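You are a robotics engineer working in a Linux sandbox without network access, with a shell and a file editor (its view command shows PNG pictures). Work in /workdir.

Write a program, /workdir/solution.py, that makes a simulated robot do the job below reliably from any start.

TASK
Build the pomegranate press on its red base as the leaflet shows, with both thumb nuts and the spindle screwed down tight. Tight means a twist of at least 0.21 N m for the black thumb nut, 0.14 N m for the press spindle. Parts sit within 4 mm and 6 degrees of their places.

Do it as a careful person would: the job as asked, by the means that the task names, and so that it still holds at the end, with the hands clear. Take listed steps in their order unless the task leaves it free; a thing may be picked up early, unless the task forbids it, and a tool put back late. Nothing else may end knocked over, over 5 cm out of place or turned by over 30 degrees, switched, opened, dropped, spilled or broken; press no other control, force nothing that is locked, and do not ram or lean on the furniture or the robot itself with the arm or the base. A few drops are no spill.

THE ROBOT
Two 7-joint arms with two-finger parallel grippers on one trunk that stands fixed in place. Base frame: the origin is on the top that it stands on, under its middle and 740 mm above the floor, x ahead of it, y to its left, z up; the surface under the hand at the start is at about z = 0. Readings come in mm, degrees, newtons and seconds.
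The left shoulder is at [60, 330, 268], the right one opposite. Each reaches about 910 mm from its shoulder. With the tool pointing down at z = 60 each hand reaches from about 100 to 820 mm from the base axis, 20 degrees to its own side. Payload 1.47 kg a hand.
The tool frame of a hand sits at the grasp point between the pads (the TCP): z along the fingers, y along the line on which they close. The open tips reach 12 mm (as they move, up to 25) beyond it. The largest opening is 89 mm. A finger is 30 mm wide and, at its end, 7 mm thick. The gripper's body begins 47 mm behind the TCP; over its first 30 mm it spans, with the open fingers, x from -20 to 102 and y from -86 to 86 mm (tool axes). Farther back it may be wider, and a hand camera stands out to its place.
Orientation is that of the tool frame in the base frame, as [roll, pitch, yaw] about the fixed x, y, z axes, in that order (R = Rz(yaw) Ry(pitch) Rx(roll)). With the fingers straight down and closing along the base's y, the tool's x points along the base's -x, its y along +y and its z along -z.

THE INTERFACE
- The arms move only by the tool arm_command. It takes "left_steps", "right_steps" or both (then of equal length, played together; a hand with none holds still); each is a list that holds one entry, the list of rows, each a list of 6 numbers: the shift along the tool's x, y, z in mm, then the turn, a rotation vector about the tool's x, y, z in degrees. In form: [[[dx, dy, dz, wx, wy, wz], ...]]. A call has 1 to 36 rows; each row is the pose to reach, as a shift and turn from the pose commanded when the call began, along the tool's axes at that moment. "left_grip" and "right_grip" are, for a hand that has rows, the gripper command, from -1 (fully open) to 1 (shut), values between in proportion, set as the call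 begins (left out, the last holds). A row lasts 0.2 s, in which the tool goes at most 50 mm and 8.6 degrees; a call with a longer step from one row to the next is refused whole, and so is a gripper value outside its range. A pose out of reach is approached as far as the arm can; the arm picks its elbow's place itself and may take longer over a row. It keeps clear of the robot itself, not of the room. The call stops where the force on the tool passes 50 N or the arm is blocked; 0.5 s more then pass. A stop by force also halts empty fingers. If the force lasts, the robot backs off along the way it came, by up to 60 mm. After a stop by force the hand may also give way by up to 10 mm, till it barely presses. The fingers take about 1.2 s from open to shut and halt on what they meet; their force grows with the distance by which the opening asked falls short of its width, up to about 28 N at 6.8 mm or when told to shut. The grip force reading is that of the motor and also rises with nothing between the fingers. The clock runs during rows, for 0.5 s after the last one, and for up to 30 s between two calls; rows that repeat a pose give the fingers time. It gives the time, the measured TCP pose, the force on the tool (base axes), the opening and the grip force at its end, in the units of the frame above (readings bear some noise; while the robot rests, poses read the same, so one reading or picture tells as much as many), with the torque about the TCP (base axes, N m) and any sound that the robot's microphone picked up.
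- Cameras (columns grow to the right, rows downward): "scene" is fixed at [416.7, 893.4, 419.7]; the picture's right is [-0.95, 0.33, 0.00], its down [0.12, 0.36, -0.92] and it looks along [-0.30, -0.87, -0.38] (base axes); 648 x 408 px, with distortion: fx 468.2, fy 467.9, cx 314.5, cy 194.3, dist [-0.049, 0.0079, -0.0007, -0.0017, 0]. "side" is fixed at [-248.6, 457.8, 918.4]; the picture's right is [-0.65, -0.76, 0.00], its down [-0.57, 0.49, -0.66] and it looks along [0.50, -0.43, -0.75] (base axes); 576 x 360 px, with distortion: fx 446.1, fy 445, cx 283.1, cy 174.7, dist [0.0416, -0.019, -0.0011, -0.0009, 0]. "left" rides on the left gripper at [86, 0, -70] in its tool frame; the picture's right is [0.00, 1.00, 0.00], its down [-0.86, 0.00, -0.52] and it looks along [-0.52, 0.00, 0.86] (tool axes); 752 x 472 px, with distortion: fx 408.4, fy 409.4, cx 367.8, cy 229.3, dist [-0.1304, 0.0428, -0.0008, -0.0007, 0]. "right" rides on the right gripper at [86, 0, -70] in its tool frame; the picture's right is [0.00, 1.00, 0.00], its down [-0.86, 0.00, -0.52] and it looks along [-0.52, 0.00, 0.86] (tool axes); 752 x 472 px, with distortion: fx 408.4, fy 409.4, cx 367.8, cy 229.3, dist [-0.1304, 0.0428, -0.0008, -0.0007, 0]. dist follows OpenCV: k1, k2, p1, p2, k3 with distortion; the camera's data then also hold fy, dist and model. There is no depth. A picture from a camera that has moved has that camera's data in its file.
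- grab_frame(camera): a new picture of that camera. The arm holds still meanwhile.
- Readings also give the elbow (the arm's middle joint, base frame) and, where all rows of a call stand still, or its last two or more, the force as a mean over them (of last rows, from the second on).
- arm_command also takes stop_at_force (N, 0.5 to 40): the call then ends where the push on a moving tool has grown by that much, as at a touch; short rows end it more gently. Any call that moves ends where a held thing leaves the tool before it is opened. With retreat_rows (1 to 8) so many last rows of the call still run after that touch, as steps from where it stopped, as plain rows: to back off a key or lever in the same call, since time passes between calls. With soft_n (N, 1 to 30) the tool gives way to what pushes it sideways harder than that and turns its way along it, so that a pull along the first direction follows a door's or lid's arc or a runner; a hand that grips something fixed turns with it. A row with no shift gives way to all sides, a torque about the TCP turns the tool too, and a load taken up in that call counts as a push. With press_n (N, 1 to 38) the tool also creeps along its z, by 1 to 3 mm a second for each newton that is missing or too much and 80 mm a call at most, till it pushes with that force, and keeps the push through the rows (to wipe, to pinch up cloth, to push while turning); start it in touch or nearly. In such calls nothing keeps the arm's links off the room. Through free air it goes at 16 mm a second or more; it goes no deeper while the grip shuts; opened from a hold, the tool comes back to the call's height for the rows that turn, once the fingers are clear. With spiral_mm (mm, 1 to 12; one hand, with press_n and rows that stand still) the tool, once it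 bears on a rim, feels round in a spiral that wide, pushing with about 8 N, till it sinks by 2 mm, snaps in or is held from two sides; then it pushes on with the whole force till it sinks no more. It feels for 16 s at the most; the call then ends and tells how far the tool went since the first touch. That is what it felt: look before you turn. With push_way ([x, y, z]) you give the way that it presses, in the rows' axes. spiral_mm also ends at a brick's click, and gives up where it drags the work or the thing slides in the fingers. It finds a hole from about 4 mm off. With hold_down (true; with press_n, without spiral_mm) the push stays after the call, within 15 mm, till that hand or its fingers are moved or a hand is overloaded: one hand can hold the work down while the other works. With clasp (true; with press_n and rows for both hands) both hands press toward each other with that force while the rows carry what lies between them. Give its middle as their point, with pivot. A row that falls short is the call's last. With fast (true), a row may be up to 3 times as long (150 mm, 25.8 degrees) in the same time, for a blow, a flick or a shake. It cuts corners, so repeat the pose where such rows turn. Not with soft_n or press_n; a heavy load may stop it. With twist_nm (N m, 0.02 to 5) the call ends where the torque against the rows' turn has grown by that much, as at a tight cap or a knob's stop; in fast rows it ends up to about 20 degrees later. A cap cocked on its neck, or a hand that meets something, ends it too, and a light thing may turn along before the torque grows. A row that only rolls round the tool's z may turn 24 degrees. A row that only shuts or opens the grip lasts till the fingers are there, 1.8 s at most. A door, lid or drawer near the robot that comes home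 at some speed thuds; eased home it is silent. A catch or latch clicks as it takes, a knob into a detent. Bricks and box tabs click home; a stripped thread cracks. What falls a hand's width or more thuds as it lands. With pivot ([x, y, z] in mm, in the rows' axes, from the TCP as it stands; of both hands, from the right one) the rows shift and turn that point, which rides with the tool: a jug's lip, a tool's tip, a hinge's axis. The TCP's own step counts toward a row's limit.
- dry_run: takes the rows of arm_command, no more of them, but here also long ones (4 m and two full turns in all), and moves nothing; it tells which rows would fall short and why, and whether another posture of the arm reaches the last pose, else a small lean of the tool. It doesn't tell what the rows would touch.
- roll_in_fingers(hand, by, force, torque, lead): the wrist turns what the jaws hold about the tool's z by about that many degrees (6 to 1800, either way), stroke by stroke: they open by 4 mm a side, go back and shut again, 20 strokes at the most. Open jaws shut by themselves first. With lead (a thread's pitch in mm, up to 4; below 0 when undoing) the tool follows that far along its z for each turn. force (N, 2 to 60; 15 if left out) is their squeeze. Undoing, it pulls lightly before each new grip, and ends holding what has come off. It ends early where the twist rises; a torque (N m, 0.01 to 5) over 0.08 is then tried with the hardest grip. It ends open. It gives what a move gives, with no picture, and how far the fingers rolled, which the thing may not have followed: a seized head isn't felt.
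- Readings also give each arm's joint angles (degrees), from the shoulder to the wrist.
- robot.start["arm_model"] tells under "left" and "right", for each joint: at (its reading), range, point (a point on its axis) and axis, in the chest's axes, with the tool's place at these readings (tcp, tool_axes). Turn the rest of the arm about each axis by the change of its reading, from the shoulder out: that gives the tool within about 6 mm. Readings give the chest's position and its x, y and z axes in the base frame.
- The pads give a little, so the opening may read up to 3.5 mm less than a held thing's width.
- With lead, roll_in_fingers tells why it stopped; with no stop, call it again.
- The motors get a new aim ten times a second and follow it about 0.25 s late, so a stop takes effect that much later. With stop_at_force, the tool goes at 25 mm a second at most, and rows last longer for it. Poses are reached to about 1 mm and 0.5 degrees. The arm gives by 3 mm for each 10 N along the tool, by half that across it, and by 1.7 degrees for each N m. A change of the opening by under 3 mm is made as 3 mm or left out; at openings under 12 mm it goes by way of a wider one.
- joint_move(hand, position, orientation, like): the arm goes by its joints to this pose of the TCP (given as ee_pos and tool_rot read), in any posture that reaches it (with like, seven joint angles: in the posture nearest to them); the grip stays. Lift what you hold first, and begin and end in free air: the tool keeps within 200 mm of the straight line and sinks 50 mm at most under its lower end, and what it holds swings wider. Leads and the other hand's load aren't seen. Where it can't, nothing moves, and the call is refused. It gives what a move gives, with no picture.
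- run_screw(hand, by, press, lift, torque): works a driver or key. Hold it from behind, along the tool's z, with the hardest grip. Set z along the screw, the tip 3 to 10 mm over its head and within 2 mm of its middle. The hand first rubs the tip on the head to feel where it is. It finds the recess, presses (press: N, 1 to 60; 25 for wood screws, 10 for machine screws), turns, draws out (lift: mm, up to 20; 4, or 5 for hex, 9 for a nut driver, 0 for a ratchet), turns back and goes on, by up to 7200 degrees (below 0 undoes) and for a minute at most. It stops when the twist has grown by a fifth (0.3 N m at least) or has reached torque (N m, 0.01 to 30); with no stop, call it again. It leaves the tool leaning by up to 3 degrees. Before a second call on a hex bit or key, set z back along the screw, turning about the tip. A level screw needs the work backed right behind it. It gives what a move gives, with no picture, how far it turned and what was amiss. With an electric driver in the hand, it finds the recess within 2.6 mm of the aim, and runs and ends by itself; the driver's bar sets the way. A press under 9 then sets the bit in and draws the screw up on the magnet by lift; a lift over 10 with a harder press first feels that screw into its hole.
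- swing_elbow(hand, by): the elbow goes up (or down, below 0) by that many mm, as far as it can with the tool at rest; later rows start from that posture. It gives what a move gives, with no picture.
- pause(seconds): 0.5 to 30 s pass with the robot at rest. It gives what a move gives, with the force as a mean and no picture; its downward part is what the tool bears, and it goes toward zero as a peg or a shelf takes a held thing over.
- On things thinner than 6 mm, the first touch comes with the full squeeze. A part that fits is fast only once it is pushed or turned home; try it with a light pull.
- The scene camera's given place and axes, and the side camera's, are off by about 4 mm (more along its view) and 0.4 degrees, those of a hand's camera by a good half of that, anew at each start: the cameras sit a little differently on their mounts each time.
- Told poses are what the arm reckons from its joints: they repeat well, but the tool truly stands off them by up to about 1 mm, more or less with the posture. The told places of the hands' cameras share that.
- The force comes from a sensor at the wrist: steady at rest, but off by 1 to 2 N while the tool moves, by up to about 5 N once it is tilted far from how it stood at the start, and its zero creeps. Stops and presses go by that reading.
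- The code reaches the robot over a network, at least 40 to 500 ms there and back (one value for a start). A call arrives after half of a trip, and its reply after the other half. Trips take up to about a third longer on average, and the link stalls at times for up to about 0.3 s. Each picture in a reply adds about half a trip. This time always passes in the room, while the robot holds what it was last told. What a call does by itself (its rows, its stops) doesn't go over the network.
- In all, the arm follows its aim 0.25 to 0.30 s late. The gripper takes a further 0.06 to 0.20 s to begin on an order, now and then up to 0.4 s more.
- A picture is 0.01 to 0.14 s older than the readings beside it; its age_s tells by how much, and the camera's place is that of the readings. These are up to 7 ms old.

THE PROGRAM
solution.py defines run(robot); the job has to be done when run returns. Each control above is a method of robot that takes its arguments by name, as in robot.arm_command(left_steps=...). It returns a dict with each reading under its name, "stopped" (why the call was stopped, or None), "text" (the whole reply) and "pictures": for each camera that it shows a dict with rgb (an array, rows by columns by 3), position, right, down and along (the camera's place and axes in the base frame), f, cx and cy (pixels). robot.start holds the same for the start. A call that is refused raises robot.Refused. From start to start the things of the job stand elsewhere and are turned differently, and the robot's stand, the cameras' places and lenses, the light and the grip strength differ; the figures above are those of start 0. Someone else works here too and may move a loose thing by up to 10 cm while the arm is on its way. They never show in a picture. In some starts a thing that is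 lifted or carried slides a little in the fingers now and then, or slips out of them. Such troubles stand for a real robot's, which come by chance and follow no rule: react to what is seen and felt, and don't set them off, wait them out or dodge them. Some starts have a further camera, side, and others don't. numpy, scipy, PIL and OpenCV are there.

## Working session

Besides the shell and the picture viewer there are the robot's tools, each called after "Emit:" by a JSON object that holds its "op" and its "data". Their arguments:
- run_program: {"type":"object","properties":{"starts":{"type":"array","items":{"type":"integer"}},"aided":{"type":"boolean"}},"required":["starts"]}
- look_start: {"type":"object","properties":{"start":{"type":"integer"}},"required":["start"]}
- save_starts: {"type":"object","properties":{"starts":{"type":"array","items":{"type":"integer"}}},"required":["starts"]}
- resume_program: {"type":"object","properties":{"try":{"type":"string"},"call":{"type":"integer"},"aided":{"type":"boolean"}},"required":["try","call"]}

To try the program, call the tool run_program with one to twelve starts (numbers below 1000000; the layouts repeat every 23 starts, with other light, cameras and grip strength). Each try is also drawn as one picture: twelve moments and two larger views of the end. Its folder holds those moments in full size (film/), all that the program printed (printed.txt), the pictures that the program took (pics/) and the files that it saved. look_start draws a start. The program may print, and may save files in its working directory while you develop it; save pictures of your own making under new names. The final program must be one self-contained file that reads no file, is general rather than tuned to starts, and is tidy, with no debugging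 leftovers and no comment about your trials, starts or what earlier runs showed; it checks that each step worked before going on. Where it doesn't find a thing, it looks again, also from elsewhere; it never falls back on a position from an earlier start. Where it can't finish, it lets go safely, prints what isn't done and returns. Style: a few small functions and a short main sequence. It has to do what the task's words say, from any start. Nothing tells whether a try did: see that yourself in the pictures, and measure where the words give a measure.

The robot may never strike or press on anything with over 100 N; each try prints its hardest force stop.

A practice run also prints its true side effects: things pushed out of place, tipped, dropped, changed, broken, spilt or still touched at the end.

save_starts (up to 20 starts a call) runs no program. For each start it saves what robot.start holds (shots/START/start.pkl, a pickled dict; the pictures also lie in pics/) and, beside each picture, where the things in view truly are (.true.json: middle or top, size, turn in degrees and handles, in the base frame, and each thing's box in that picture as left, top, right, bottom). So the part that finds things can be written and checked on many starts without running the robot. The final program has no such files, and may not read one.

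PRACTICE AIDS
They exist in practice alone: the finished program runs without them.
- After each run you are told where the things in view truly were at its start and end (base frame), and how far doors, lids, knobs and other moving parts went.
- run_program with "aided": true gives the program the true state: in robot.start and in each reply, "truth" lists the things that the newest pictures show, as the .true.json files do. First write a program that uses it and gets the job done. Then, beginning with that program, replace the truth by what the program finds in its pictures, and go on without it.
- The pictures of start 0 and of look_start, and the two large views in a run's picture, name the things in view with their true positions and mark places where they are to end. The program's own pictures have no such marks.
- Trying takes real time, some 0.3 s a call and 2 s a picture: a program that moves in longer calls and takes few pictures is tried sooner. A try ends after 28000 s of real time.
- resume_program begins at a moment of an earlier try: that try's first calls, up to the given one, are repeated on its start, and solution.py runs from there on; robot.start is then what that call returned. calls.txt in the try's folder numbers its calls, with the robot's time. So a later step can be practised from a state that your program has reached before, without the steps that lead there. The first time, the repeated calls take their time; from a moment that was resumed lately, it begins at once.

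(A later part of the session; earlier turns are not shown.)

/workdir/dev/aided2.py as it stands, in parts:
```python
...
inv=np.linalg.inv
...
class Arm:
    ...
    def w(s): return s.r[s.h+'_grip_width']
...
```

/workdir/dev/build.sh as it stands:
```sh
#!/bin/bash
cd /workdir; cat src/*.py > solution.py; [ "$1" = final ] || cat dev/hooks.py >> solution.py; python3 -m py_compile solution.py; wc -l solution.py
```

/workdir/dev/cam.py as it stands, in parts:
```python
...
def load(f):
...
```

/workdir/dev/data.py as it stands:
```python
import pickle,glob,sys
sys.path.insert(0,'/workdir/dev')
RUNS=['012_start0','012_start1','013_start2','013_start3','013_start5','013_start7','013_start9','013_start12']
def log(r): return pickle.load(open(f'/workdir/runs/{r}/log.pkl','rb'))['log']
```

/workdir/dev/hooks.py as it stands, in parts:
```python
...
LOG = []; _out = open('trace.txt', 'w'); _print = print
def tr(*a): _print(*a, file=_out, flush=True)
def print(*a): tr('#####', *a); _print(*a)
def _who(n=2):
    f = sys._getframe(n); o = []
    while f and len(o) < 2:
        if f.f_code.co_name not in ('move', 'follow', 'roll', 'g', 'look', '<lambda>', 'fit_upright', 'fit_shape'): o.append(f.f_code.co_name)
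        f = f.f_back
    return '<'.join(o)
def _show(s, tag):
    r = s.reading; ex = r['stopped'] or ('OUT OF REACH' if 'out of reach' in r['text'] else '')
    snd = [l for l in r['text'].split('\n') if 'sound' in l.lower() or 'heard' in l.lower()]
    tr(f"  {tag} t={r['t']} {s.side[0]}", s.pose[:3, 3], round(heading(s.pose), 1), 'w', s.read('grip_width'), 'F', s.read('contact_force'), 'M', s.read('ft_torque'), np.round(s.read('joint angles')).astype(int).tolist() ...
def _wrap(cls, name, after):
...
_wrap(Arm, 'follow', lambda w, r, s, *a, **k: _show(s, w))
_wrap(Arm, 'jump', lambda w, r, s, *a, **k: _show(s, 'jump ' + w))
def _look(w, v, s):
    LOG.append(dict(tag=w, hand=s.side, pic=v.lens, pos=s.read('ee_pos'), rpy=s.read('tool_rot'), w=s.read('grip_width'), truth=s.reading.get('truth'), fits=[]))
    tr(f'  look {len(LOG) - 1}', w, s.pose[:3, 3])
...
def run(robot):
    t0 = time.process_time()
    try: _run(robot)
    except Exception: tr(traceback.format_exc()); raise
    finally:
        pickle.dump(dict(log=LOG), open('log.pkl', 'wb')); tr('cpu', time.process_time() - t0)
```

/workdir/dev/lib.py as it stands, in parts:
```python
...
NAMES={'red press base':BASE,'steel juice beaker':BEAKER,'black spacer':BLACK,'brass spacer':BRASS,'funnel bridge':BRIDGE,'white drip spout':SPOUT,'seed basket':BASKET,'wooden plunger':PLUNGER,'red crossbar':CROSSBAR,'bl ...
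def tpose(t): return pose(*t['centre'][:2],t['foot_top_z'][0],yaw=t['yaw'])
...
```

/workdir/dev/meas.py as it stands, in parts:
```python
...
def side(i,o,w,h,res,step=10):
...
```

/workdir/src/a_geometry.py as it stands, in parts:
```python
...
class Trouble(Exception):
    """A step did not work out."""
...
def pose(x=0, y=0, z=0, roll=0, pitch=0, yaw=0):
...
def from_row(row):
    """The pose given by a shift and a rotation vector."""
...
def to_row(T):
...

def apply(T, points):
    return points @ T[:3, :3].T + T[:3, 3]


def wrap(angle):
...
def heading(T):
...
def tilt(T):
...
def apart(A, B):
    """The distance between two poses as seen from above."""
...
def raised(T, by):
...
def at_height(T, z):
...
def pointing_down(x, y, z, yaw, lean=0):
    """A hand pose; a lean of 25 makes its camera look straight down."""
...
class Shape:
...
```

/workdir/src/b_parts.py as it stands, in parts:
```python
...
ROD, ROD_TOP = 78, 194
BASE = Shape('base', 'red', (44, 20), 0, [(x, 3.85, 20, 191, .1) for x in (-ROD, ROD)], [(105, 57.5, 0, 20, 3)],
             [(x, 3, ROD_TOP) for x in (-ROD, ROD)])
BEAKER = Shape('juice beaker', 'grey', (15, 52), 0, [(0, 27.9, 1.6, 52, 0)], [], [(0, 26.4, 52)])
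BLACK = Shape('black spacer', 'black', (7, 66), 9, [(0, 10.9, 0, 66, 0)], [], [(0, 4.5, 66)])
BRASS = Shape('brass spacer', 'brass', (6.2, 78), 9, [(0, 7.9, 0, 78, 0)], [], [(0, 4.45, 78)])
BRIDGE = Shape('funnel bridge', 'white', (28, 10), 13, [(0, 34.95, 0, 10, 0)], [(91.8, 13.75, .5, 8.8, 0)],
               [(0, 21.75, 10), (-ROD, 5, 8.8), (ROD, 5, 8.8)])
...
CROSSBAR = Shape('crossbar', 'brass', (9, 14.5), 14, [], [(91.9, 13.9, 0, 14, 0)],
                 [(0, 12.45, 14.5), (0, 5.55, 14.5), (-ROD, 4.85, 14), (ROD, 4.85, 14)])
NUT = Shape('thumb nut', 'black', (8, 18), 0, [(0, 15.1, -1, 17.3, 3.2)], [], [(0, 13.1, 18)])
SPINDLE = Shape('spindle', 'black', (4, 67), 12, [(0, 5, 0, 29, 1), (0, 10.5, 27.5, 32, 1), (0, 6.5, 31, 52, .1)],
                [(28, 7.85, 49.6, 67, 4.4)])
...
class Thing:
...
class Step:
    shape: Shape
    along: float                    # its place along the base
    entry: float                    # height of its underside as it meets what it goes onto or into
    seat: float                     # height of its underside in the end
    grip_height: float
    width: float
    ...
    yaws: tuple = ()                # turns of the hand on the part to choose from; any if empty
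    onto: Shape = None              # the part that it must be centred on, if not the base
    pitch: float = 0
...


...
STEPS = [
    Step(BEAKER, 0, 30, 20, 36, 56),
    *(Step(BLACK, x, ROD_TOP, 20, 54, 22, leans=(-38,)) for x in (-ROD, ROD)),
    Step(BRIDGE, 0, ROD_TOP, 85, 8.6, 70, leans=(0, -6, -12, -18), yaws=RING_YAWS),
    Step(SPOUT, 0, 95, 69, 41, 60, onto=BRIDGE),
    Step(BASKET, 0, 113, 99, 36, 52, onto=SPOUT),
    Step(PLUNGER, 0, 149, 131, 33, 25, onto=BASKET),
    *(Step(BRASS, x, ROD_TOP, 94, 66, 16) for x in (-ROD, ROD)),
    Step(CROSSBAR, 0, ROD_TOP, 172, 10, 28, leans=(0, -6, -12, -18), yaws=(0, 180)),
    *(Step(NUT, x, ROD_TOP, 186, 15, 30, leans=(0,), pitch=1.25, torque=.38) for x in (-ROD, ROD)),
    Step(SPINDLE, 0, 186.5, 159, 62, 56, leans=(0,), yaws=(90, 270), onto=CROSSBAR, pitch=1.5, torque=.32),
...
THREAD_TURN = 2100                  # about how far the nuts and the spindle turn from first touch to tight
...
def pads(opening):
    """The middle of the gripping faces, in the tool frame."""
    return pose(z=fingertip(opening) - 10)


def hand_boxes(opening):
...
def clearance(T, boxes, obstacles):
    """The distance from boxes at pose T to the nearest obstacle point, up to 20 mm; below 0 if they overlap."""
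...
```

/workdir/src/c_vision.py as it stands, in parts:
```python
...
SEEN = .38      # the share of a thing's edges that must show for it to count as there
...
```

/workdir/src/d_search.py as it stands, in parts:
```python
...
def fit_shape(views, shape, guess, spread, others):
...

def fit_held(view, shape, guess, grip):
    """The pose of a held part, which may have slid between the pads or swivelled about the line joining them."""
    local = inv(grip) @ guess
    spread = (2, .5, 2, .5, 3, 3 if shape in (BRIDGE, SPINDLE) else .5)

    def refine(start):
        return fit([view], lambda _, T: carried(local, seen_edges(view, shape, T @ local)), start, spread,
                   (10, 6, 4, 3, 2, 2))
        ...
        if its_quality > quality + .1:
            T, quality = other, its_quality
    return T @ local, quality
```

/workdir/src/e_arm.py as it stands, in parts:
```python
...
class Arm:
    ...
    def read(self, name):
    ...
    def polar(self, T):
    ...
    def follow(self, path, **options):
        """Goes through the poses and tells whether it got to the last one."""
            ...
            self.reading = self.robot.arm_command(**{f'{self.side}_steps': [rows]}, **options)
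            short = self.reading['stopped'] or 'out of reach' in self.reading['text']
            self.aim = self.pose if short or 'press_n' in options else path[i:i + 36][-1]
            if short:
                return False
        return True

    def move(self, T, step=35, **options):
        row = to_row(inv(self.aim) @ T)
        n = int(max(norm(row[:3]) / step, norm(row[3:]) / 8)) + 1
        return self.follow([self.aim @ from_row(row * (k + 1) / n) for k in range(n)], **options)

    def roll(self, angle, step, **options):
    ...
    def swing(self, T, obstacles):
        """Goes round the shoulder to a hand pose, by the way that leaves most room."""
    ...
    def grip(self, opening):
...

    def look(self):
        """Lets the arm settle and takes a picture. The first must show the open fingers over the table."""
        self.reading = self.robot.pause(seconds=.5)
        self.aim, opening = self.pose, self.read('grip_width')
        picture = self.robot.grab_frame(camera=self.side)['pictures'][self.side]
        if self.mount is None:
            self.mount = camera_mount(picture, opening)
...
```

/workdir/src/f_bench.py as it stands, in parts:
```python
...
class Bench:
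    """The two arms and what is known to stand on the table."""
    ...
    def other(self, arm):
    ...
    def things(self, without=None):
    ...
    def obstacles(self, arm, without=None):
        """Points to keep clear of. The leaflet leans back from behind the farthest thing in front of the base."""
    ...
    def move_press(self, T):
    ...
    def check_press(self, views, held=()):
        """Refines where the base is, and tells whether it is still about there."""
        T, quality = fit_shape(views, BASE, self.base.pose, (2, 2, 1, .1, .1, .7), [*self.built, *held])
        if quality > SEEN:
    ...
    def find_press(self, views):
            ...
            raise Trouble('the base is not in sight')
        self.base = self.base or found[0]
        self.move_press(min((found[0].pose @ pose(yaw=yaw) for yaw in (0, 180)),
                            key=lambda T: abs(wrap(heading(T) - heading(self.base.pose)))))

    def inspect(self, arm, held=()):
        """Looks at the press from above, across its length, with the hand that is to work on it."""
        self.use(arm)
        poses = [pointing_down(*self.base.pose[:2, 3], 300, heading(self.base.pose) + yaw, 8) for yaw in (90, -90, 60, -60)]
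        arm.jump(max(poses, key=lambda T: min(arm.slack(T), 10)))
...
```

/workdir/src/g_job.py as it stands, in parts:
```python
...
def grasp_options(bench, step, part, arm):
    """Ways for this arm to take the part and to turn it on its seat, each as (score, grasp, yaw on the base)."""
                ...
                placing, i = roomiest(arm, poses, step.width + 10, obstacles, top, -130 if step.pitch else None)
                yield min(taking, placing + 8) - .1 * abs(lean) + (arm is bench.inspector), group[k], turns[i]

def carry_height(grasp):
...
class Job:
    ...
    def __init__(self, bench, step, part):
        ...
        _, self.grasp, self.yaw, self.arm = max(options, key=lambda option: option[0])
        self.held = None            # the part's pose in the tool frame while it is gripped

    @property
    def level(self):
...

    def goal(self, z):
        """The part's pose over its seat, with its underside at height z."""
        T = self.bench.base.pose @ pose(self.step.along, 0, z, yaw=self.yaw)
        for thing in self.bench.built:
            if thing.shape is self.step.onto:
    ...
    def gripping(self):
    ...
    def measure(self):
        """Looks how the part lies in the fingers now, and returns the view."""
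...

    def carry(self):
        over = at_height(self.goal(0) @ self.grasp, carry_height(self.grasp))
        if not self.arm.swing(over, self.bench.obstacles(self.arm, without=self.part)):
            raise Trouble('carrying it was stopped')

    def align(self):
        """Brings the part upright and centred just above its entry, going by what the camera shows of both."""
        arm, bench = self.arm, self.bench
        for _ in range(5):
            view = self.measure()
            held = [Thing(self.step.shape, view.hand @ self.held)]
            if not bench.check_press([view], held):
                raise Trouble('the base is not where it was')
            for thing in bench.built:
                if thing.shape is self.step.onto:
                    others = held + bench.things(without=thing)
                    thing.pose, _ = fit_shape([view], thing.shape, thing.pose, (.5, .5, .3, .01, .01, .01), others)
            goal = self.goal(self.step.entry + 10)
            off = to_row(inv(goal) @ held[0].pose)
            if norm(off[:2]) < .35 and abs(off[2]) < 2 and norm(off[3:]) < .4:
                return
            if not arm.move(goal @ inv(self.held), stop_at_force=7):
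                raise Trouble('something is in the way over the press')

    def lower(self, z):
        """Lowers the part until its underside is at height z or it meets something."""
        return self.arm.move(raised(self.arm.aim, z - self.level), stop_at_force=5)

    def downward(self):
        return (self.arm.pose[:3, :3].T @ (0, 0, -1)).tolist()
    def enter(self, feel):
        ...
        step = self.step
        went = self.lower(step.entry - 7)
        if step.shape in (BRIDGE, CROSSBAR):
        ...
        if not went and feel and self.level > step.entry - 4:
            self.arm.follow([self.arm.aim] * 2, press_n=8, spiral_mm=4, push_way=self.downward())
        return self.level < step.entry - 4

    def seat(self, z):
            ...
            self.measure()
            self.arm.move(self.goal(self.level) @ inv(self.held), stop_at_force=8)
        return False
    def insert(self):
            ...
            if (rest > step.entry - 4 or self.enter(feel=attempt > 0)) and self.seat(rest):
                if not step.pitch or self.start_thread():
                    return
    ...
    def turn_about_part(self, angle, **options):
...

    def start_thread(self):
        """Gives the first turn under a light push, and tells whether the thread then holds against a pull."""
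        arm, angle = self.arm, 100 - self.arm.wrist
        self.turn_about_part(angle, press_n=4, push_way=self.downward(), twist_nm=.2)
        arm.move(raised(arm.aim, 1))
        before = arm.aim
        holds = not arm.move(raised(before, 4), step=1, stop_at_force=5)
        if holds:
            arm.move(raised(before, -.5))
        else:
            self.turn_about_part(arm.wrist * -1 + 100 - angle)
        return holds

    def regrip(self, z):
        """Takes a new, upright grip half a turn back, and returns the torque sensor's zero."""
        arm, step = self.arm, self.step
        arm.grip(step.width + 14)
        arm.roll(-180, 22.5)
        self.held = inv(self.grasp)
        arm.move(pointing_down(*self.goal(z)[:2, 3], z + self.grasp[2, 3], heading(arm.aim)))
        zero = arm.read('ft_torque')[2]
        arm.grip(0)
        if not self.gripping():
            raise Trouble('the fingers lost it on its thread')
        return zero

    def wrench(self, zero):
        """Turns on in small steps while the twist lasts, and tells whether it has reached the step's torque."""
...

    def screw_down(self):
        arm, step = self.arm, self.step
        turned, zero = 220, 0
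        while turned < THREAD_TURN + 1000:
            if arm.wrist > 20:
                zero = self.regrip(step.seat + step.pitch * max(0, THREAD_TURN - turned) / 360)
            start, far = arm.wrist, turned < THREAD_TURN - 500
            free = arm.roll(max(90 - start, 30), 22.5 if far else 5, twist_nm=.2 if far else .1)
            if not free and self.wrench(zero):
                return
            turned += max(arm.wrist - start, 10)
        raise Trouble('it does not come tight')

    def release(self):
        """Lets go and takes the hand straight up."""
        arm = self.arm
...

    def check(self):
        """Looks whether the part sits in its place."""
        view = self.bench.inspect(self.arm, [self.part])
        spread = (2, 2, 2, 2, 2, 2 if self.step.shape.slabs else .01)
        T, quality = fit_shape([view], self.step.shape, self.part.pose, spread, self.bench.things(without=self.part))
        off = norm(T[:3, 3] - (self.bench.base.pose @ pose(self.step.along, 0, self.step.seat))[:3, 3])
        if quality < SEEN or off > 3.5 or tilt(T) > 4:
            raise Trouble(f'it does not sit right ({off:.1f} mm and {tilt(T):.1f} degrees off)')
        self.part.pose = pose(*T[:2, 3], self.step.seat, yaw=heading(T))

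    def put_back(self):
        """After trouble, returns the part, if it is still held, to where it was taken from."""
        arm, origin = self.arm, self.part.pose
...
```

```bash
cd /workdir && python3 - <<'E'
def edit(p, *pairs):
    s=open(p).read()
    for a,b in pairs:
        assert s.count(a)==1,(p,a,s.count(a))
        s=s.replace(a,b)
    open(p,'w').write(s)
edit('src/a_geometry.py',
("def apply(T, points):", '''def between(A, B, share):
    return A @ from_row(share * to_row(inv(A) @ B))


def apply(T, points):'''))
edit('src/b_parts.py',
("[(0, 10.9, 0, 66, 0)]","[(0, 10.85, 0, 65.8, .2)]"),
("BEAKER = Shape","ROD_END = Shape('rod', 'grey', (2, ROD_TOP), 0, [(0, 3.85, 165, 191, .1)], [], [(0, 3, ROD_TOP)])\nBEAKER = Shape"),
("    onto: Shape = None              # the part that it must be centred on, if not the base","    onto: Shape = BASE              # what it must be centred on"),
("54, 22, leans=(-38,))","54, 22, leans=(-38,), onto=ROD_END)"),
("94, 66, 16)","94, 66, 16, onto=ROD_END)"),
("leans=(0,), pitch=1.25","leans=(0,), onto=ROD_END, pitch=1.25"),
)
edit('src/d_search.py',
("def fit_held(", '''def fit_placed(views, shape, guess, others):
    """Like fit_upright, for a thing whose height is known."""
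    return fit_shape(views, shape, guess, (2, 2, .02, .002, .002, .7 if shape.slabs else .002), others)


def fit_held('''),
("""    spread = (2, .5, 2, .5, 3, 3 if shape in (BRIDGE, SPINDLE) else .5)

    def refine(start):
        return""","""
    def refine(start, swivel=3.):
        spread = (2, .5, 2, .5, swivel, 3 if shape in (BRIDGE, SPINDLE) else .5)
        return"""),
("""            T, quality = other, its_quality
""","""            T, quality = other, its_quality
    if shape not in (BRIDGE, CROSSBAR) and abs(to_row(inv(grip) @ T)[4]) < 2:
        T, quality = refine(grip, swivel=.02)
"""))
edit('src/e_arm.py',
("""            short = self.reading['stopped'] or 'out of reach' in self.reading['text']
            self.aim = self.pose if short or 'press_n' in options else path[i:i + 36][-1]
            if short:
                return False
        return True
""","""            self.aim = path[i:i + 36][-1]
            if self.reading['stopped'] or 'out of reach' in self.reading['text']:
                self.aim = self.pose
                return False
        return True
"""),
("""        row = to_row(inv(self.aim) @ T)
        n = int(max(norm(row[:3]) / step, norm(row[3:]) / 8)) + 1
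        return self.follow([self.aim @ from_row(row * (k + 1) / n) for k in range(n)], **options)
""","""        start, row = self.aim, to_row(inv(self.aim) @ T)
        n = int(max(norm(row[:3]) / step, norm(row[3:]) / 8)) + 1
        arrived = self.follow([between(start, T, (k + 1) / n) for k in range(n)], **options)
        if "row's line" in (self.reading['stopped'] or '') and norm(row[:3]) > 2:
            self.aim = between(start, T, to_row(inv(start) @ self.pose)[:3] @ row[:3] / (row[:3] @ row[:3]))
        return arrived
"""),
("""    def look(self):""","""    def settle(self):
        \"\"\"In free air, draws the assumed aim toward where the hand has come to rest.\"\"\"
        self.aim = between(self.aim, self.pose, .5)

    def look(self):"""),
("""        self.aim, opening = self.pose, self.read('grip_width')
        picture = self.robot.grab_frame(camera=self.side)['pictures'][self.side]
""","""        self.settle()
        picture, opening = self.robot.grab_frame(camera=self.side)['pictures'][self.side], self.read('grip_width')
"""))
edit('src/f_bench.py',
("fit_shape(views, BASE, self.base.pose, (2, 2, 1, .1, .1, .7), [*self.built, *held])","fit_placed(views, BASE, self.base.pose, [*self.built, *held])"),
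("""        self.base = self.base or found[0]
        self.move_press(min((found[0].pose @ pose(yaw=yaw) for yaw in (0, 180)),
                            key=lambda T: abs(wrap(heading(T) - heading(self.base.pose)))))
""","""        poses = [pose(*found[0].pose[:2, 3], yaw=heading(found[0].pose) + yaw) for yaw in (0, 180)]
        self.base = self.base or Thing(BASE, poses[0])
        self.move_press(min(poses, key=lambda T: abs(wrap(heading(T) - heading(self.base.pose)))))
"""),
("def inspect(self, arm, held=()):","def inspect(self, arm, held=(), yaws=(90, -90, 60, -60)):"),
("for yaw in (90, -90, 60, -60)]","for yaw in yaws]"))
s=open('src/g_job.py').read()
def swap(name, nxt, new):
    global s
    a=s.index(f'    def {name}('); b=s.index(f'    def {nxt}(')
    s=s[:a]+new+'\n'+s[b:]
swap('goal','gripping','''    def goal(self, z):
        """The hand pose that has the part upright over its seat, with its underside at height z."""
        return at_height(self.place, z) @ inv(self.held)
''')
swap('carry','lower','''    def carry(self):
        """Takes the part over its seat and measures, in one picture, both it and what it goes onto."""
        arm, bench, onto = self.arm, self.bench, self.step.onto
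        self.place = bench.base.pose @ pose(self.step.along, yaw=self.yaw)
        over = at_height(self.place @ self.grasp, carry_height(self.grasp))
        if not arm.swing(over, bench.obstacles(arm, without=self.part)):
            raise Trouble('carrying it was stopped')
        view = self.measure()
        others = [Thing(self.step.shape, view.hand @ self.held), *bench.built]
        base, quality = fit_placed([view], BASE, bench.base.pose, others)
        if quality < SEEN:
            raise Trouble('the base is not where it was')
        if onto is BASE:
            self.place = base @ pose(yaw=self.yaw)
        else:
            guess = next((thing.pose for thing in bench.built if thing.shape is onto), self.place)
            T, quality = fit_placed([view], onto, guess, [thing for thing in others if thing.shape is not onto])
            self.place[:2, 3] = (T if quality > SEEN else guess)[:2, 3]

    def align(self):
        """Brings the part upright and centred just above its entry."""
        for _ in range(3):
            if not self.arm.move(self.goal(self.step.entry + 10), stop_at_force=7):
                raise Trouble('something is in the way over the press')
            self.measure()
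            off = to_row(self.held @ inv(self.held) @ inv(self.goal(self.step.entry + 10) @ self.held) @ self.arm.pose @ self.held)
            if norm(off[:2]) < 1 and norm(off[3:]) < .8:
                return
'''.replace("self.held @ inv(self.held) @ inv(self.goal(self.step.entry + 10) @ self.held)","inv(self.place)"))
s=s.replace("went = self.lower(step.entry - 7)","went = self.arm.move(self.goal(step.entry - 7), stop_at_force=5)")
s=s.replace("self.arm.move(self.goal(self.level) @ inv(self.held), stop_at_force=8)","self.arm.move(self.goal(self.level), stop_at_force=8)")
s=s.replace("            self.arm.follow([self.arm.aim] * 2, press_n=8, spiral_mm=4, push_way=self.downward())\n","            self.arm.follow([self.arm.aim] * 2, press_n=8, spiral_mm=3, push_way=self.downward())\n")
swap('start_thread','wrench','''    def start_thread(self):
        """Gives the first turn under a light push, and tells whether the thread then holds against a pull."""
        arm, start = self.arm, self.arm.wrist
        self.turn_about_part(100 - start, press_n=4, push_way=self.downward(), twist_nm=.2)
        arm.aim = at_height(arm.aim, arm.pose[2, 3] - 2.5)
        pressed = arm.pose[2, 3]
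        arm.move(raised(arm.aim, 6), step=2)
        if arm.pose[2, 3] - pressed < 1.5:
            return arm.move(raised(arm.aim, -3.5))
        arm.move(raised(arm.aim, 5))
        self.turn_about_part(start - arm.wrist)
        return False

    def regrip(self, z):
        """Takes a new, upright grip half a turn back, and returns the torque sensor's zero."""
        arm = self.arm
        arm.grip(self.step.width + 14)
        arm.roll(-180, 22.5)
        arm.settle()
        self.held = inv(self.grasp)
        arm.move(pointing_down(*self.place[:2, 3], z + self.grasp[2, 3], heading(arm.aim)))
        zero = arm.read('ft_torque')[2]
        arm.grip(0)
        if not self.gripping():
            raise Trouble('the fingers lost it on its thread')
        return zero
''')
swap('screw_down','release','''    def screw_down(self):
        arm, step = self.arm, self.step
        turned, zero = 220, 0
        for _ in range(28):
            if arm.wrist > 20:
                zero = self.regrip(step.seat + step.pitch * max(0, THREAD_TURN - turned) / 360)
            start, far = arm.wrist, turned < THREAD_TURN - 500
            if not arm.roll(max(90 - start, 30), 22.5 if far else 5, twist_nm=.2 if far else .1):
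                if not arm.reading['stopped']:
                    raise Trouble('the hand cannot turn it there')
                if self.wrench(zero):
                    return
            turned += arm.wrist - start
        raise Trouble('it does not come tight')
''')
swap('check','put_back','''    def check(self):
        """Looks whether the part has stayed in its place."""
        bench, step = self.bench, self.step
        for yaws in ((90, -90, 60, -60), (45, -45, 135, -135)):
            view = bench.inspect(self.arm, [self.part], yaws)
            guess = pose(*self.place[:2, 3], step.seat, yaw=heading(self.part.pose))
            T, quality = fit_placed([view], step.shape, guess, bench.things(without=self.part))
            if quality > SEEN and apart(T, bench.base.pose @ pose(step.along)) < 3.5:
                self.part.pose = T
                return
        raise Trouble('it does not sit in its place')
''')
s=s.replace("""        self.held = None            # the part's pose in the tool frame while it is gripped
""","""        self.held = None            # the part's pose in the tool frame while it is gripped
        self.place = None           # the pose that it is to have, as seen from above
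""")
s=s.replace("""                yield min(taking""","""                for yaw in turns[::2] if step.pitch else ():
                    placing = min(placing, clearance(seat @ pose(yaw=yaw) @ group[k], hand_boxes(step.width), obstacles))
                yield min(taking""")
open('src/g_job.py','w').write(s)
edit('dev/hooks.py',
("'fit_upright', 'fit_shape')","'fit_upright', 'fit_shape', 'fit_placed')"),
("def _show(s, tag):\n    r = s.reading;","_W0 = time.time()\ndef _show(s, tag):\n    r = s.reading\n    if r['t'] > 2700: raise SystemError('too long')\n    if 'out of reach' in r['text']: tr([l for l in r['text'].split('\\n') if 'out of reach' in l])\n    r = s.reading;"),
("def print(*a): tr('#####', *a);","def print(*a): tr('#####', *a, round(time.time() - _W0));"),
("_wrap(Arm, 'jump', lambda w, r, s, *a, **k: _show(s, 'jump ' + w))","_wrap(Arm, 'jump', lambda w, r, s, *a, **k: w.startswith('use') and s.reading is getattr(s, '_last', 0) or (setattr(s, '_last', s.reading), _show(s, 'jump ' + w)))"),
)
E
dev/build.sh; cat dev/plan_off.py | head -30
```

```text
1108 solution.py
import sys,pickle,glob,json,time; sys.path.insert(0,'/workdir/dev')
from aided2 import *
def truth(s):
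    T={}
    for f in glob.glob(f'/workdir/shots/{s}/pics/*.true.json'):
        for t in json.load(open(f))['things']: T.setdefault(t['name'],{})[tuple(t['centre'])]=t
    return {n:list(v.values()) for n,v in T.items()}
def one(s,only=None):
    class Rb: start=pickle.load(open(f'/workdir/shots/{s}/start.pkl','rb'))
    L,R=Arm(Rb,'left'),Arm(Rb,'right'); TR=truth(s)
    b=TR['red press base'][0]; B=pose(*b['centre'][:2],0,yaw=b['yaw']); rods=[B@pose(x) for x in (-78,78)]
    lf=TR['leaflet'][0]['centre'] if 'leaflet' in TR else [b['centre'][0]+260,b['centre'][1]]
    fixed=[post(0,0,58,80),post(35,0,42,115),post(0,0,30,500),post(60,330,60,330),post(60,-330,60,330)]+[post(*r[:2,3],4,194) for r in rods]
    fixed+=[np.array([(lf[0]-96+h*.72,y,h+5) for h in range(0,270,15) for y in np.arange(lf[1]-210,lf[1]+220,20)])]
    loose=[t for n in TR for t in TR[n] if n not in('red press base','leaflet','bar rest','funnel bridge','red crossbar') and 'board' not in n]
    def cloud(): return np.vstack(fixed+[post(*t['centre'][:2],t['size'][0]/2,t['foot_top_z'][1]) for t in loose])
    def best(a,Ts,w,P,top):
        o=sorted(((min(clearance(T,w,P),20),k) for k,T in enumerate(Ts)),reverse=True); r=(-99,0)
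        for c,k in o:
            if c<r[0]: break
            sl=min(a.slack(Ts[k]),a.slack(at_height(Ts[k],top)))
            if sl>0: r=max(r,(c+min(0,sl-15)*.4,k))
        return r
    out=[]
    def job(arms,t,h,w,at,seat,leans=(0,-15,-30),offs=None):
        n=t['name']
        if t in loose: loose.remove(t)
        if only and not any(o in n for o in only): return
        S=pose(*t['centre'][:2],t['foot_top_z'][0],yaw=t['yaw']); wo=min(89,w+24); P=cloud(); top=max(215+h+25-tip(w),255)
        E=at@pose(z=seat); o=[]
```

```bash
cd /workdir && cat > dev/t_plan.py <<'E'
from lib import *
import json,time
def truth(s):
    T={}
    for f in glob.glob(f'/workdir/shots/{s}/pics/*.true.json'):
        for t in json.load(open(f))['things']: T[t['name'],tuple(t['centre'])]=t
    return list(T.values())
def one(s):
    class Rb: start=pickle.load(open(f'/workdir/shots/{s}/start.pkl','rb'))
    b=Bench(Rb); ts=[Thing(NAMES[t['name']],tpose(t)) for t in truth(s) if t['name'] in NAMES]
    b.base=[t for t in ts if t.shape is BASE][0]; b.loose=[t for t in ts if t.shape is not BASE]; out=[]
    for st in STEPS:
        ps=[t for t in b.loose if t.shape is st.shape]
        if not ps: out.append(st.shape.name[:5]+' ?'); continue
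        best=(-99,)
        p=max(ps,key=lambda thing: thing.pose[1, 3] * (1 if st.shape is not NUT else -st.along))
        o=[(*x,a) for a in b.arms if b.other(a).polar(p.pose)[0]>270 for x in grasp_options(b,st,p,a)]
        if o:
            sc,g,y,a=max(o,key=lambda x:x[0]); b.inspector=a
            out.append(f"{st.shape.name.split()[-1][:4]} {a.side[0]}{round(tilt(g@pose(pitch=180)))}:{sc:.0f}"+('!' if sc<0 else ''))
        else: out.append(st.shape.name[:5]+' NONE')
        b.loose.remove(p); p.pose=b.base.pose@pose(st.along,0,st.seat); b.built.append(p)
    print(s,b.base.pose[:2,3],round(heading(b.base.pose)),' '.join(out),flush=True)
if __name__=='__main__':
    for s in map(int,sys.argv[1:]): one(s)
E
(time python3 dev/t_plan.py $(seq 0 11) > tmp/p1.txt) 2>&1 | grep real & python3 dev/t_plan.py $(seq 12 22) > tmp/p2.txt; wait; cat tmp/p1.txt tmp/p2.txt
```

```text
real	2m59.410s
0 [236.  93.] -89 beak r30:15 spac r38:11 spac r38:17 brid l12:13 spou r0:15 bask r0:15 plun l15:9 spac r0:17 spac r0:18 cros l6:17 nut l0:9 nut l0:11 spin r0:20
1 [255. 122.] -90 beak r30:15 spac r38:10 spac r38:17 brid l6:15 spou l0:16 bask l0:21 plun l0:15 spac r0:17 spac r0:18 cros l0:18 nut l0:6 nut l0:14 spin r0:20
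2 [245. 104.] -84 beak r30:15 spac r38:17 spac r38:17 brid l6:15 spou r0:15 bask r15:18 plun l15:9 spac r0:17 spac r0:18 cros l0:18 nut l0:8 nut r0:7 spin r0:16
3 [308. 170.] -101 beak r0:15 spac r38:17 spac r38:17 brid l6:14 spou l0:16 bask l0:21 plun l15:10 spac r0:17 spac r0:18 cros l12:17 nut l0:5 nut l0:7 spin r0:20
4 [242. 111.] -86 beak r0:17 spac r38:17 spac r38:17 brid l6:14 spou r0:15 bask r0:7 plun l0:14 spac r0:17 spac r0:18 cros l12:17 nut l0:11 nut l0:8 spin r0:20
5 [244. 113.] -95 beak r30:15 spac r38:17 spac r38:17 brid l12:12 spou r0:15 bask r0:20 plun l15:9 spac r0:17 spac r0:18 cros l18:9 nut l0:9 nut r0:3 spin r0:21
6 [256.  89.] -94 beak r30:15 spac r38:17 spac r38:17 brid l12:12 spou r0:15 bask r0:20 plun l0:14 spac r0:17 spac r0:18 cros l12:17 nut l0:14 nut l0:8 spin r0:14
7 [256.  90.] -101 beak r30:15 spac r38:17 spac r38:17 brid l6:14 spou r0:15 bask l15:17 plun l15:10 spac r0:17 spac r0:18 cros l18:15 nut l0:14 nut l0:10 spin r0:19
8 [240.  94.] -97 beak r30:15 spac r38:16 spac r38:17 brid l6:15 spou r0:15 bask r15:18 plun l15:9 spac r0:17 spac r0:18 cros l0:18 nut l0:5 nut r0:3 spin r0:21
9 [241. 117.] -88 beak r30:15 spac r38:17 spac r38:17 brid l12:13 spou r0:15 bask l15:16 plun l15:10 spac r0:17 spac r0:18 cros l12:17 nut l0:4 nut r0:8 spin r0:18
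10 [375. 130.] -90 beak r0:20 spac r38:17 spac r38:17 brid l6:15 spou l0:16 bask l0:21 plun l15:10 spac r0:17 spac r0:18 cros l0:18 nut l0:8 nut l0:6 spin r0:20
11 [267. 111.] -89 beak r30:15 spac r38:17 spac r38:17 brid l6:15 spou r0:15 bask r0:21 plun l0:14 spac r0:17 spac r0:18 cros l0:18 nut l0:6 nut l0:9 spin r0:20
12 [297. 148.] -96 beak r30:15 spac r38:17 spac r38:17 brid l6:15 spou l0:16 bask l15:18 plun l15:10 spac r0:17 spac r0:18 cros l12:17 nut l0:14 nut l0:6 spin r0:20
13 [253.  86.] -91 beak r30:15 spac r38:17 spac r38:17 brid l6:15 spou r0:15 bask r15:18 plun l30:7 spac r0:17 spac r0:18 cros l0:18 nut l0:14 nut l0:14 spin r0:16
14 [243. 141.] -91 beak r30:14 spac r38:17 spac r38:17 brid l6:14 spou r0:15 bask l0:16 plun l15:10 spac r0:17 spac r0:18 cros l0:18 nut l0:7 nut l0:8 spin r0:11
15 [254. 115.] -81 beak r0:20 spac r38:17 spac r38:17 brid l0:13 spou r0:15 bask r15:18 plun l15:9 spac r0:17 spac r0:18 cros r18:16 nut l0:13 nut l0:5 spin r0:19
16 [251.  97.] -84 beak r30:15 spac r38:17 spac r38:17 brid l6:15 spou r0:15 bask l0:20 plun l15:10 spac r0:17 spac r0:18 cros l0:18 nut l0:7 nut l0:5 spin r0:15
17 [248. 135.] -100 beak l0:20 spac l38:17 spac l38:17 brid l12:14 spou r0:15 bask r15:18 plun l0:14 spac r0:17 spac r0:18 cros l12:17 nut l0:6 nut l0:11 spin r0:18
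18 [270. 128.] -93 beak r30:15 spac r38:17 spac r38:17 brid l6:15 spou r0:15 bask r0:19 plun l15:9 spac r0:17 spac r0:18 cros l6:-7! nut l0:0 nut r0:4 spin r0:18
19 [241. 108.] -95 beak r0:20 spac r38:17 spac r38:17 brid l6:15 spou r0:15 bask l0:17 plun l15:10 spac r0:17 spac r0:18 cros l0:18 nut l0:8 nut l0:6 spin r0:20
20 [232. 113.] -91 beak r30:15 spac r38:6 spac r38:17 brid l6:2 spou l0:16 bask l0:11 plun l15:10 spac r0:17 spac r0:18 cros l18:-4! nut l0:10 nut r0:8 spin r0:21
21 [241. 138.] -93 beak r30:15 spac r38:15 spac r38:17 brid l6:14 spou l0:16 bask l0:17 plun l15:10 spac r0:17 spac r0:18 cros l0:18 nut l0:9 nut l0:14 spin r0:11
22 [234. 139.] -87 beak r30:15 spac r38:17 spac r38:17 brid l6:15 spou r0:15 bask r0:21 plun r0:15 spac r0:17 spac r0:18 cros l0:18 nut l0:11 nut l0:12 spin r0:6
```

```bash
cd /workdir && python3 - <<'E'
p='dev/hooks.py'; s=open(p).read()
s=s.replace("def _look(w, v, s):\n","_lf = open('log.pkl', 'wb')\ndef _flush():\n    if LOG and LOG[-1]: pickle.dump(LOG[-1], _lf); LOG[-1] = None\ndef _look(w, v, s):\n    _flush()\n")
s=s.replace("pickle.dump(dict(log=LOG), open('log.pkl', 'wb')); tr(","_flush(); _lf.close(); tr(")
open(p,'w').write(s)
open('dev/data.py','w').write('''import pickle,glob,sys
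sys.path.insert(0,'/workdir/dev')
RUNS=['012_start0','012_start1','013_start2','013_start3','013_start5','013_start7','013_start9','013_start12']
def log(r):
    f=open(f'/workdir/runs/{r}/log.pkl','rb'); out=[]
    while True:
        try: e=pickle.load(f)
        except EOFError: return out
        if 'log' in e: return e['log']
        out.append(e)
''')
E
dev/build.sh; free -m
```

```text
1112 solution.py
               total        used        free      shared  buff/cache   available
Mem:            3984         327        3405          13         477        3657
Swap:              0           0           0
```

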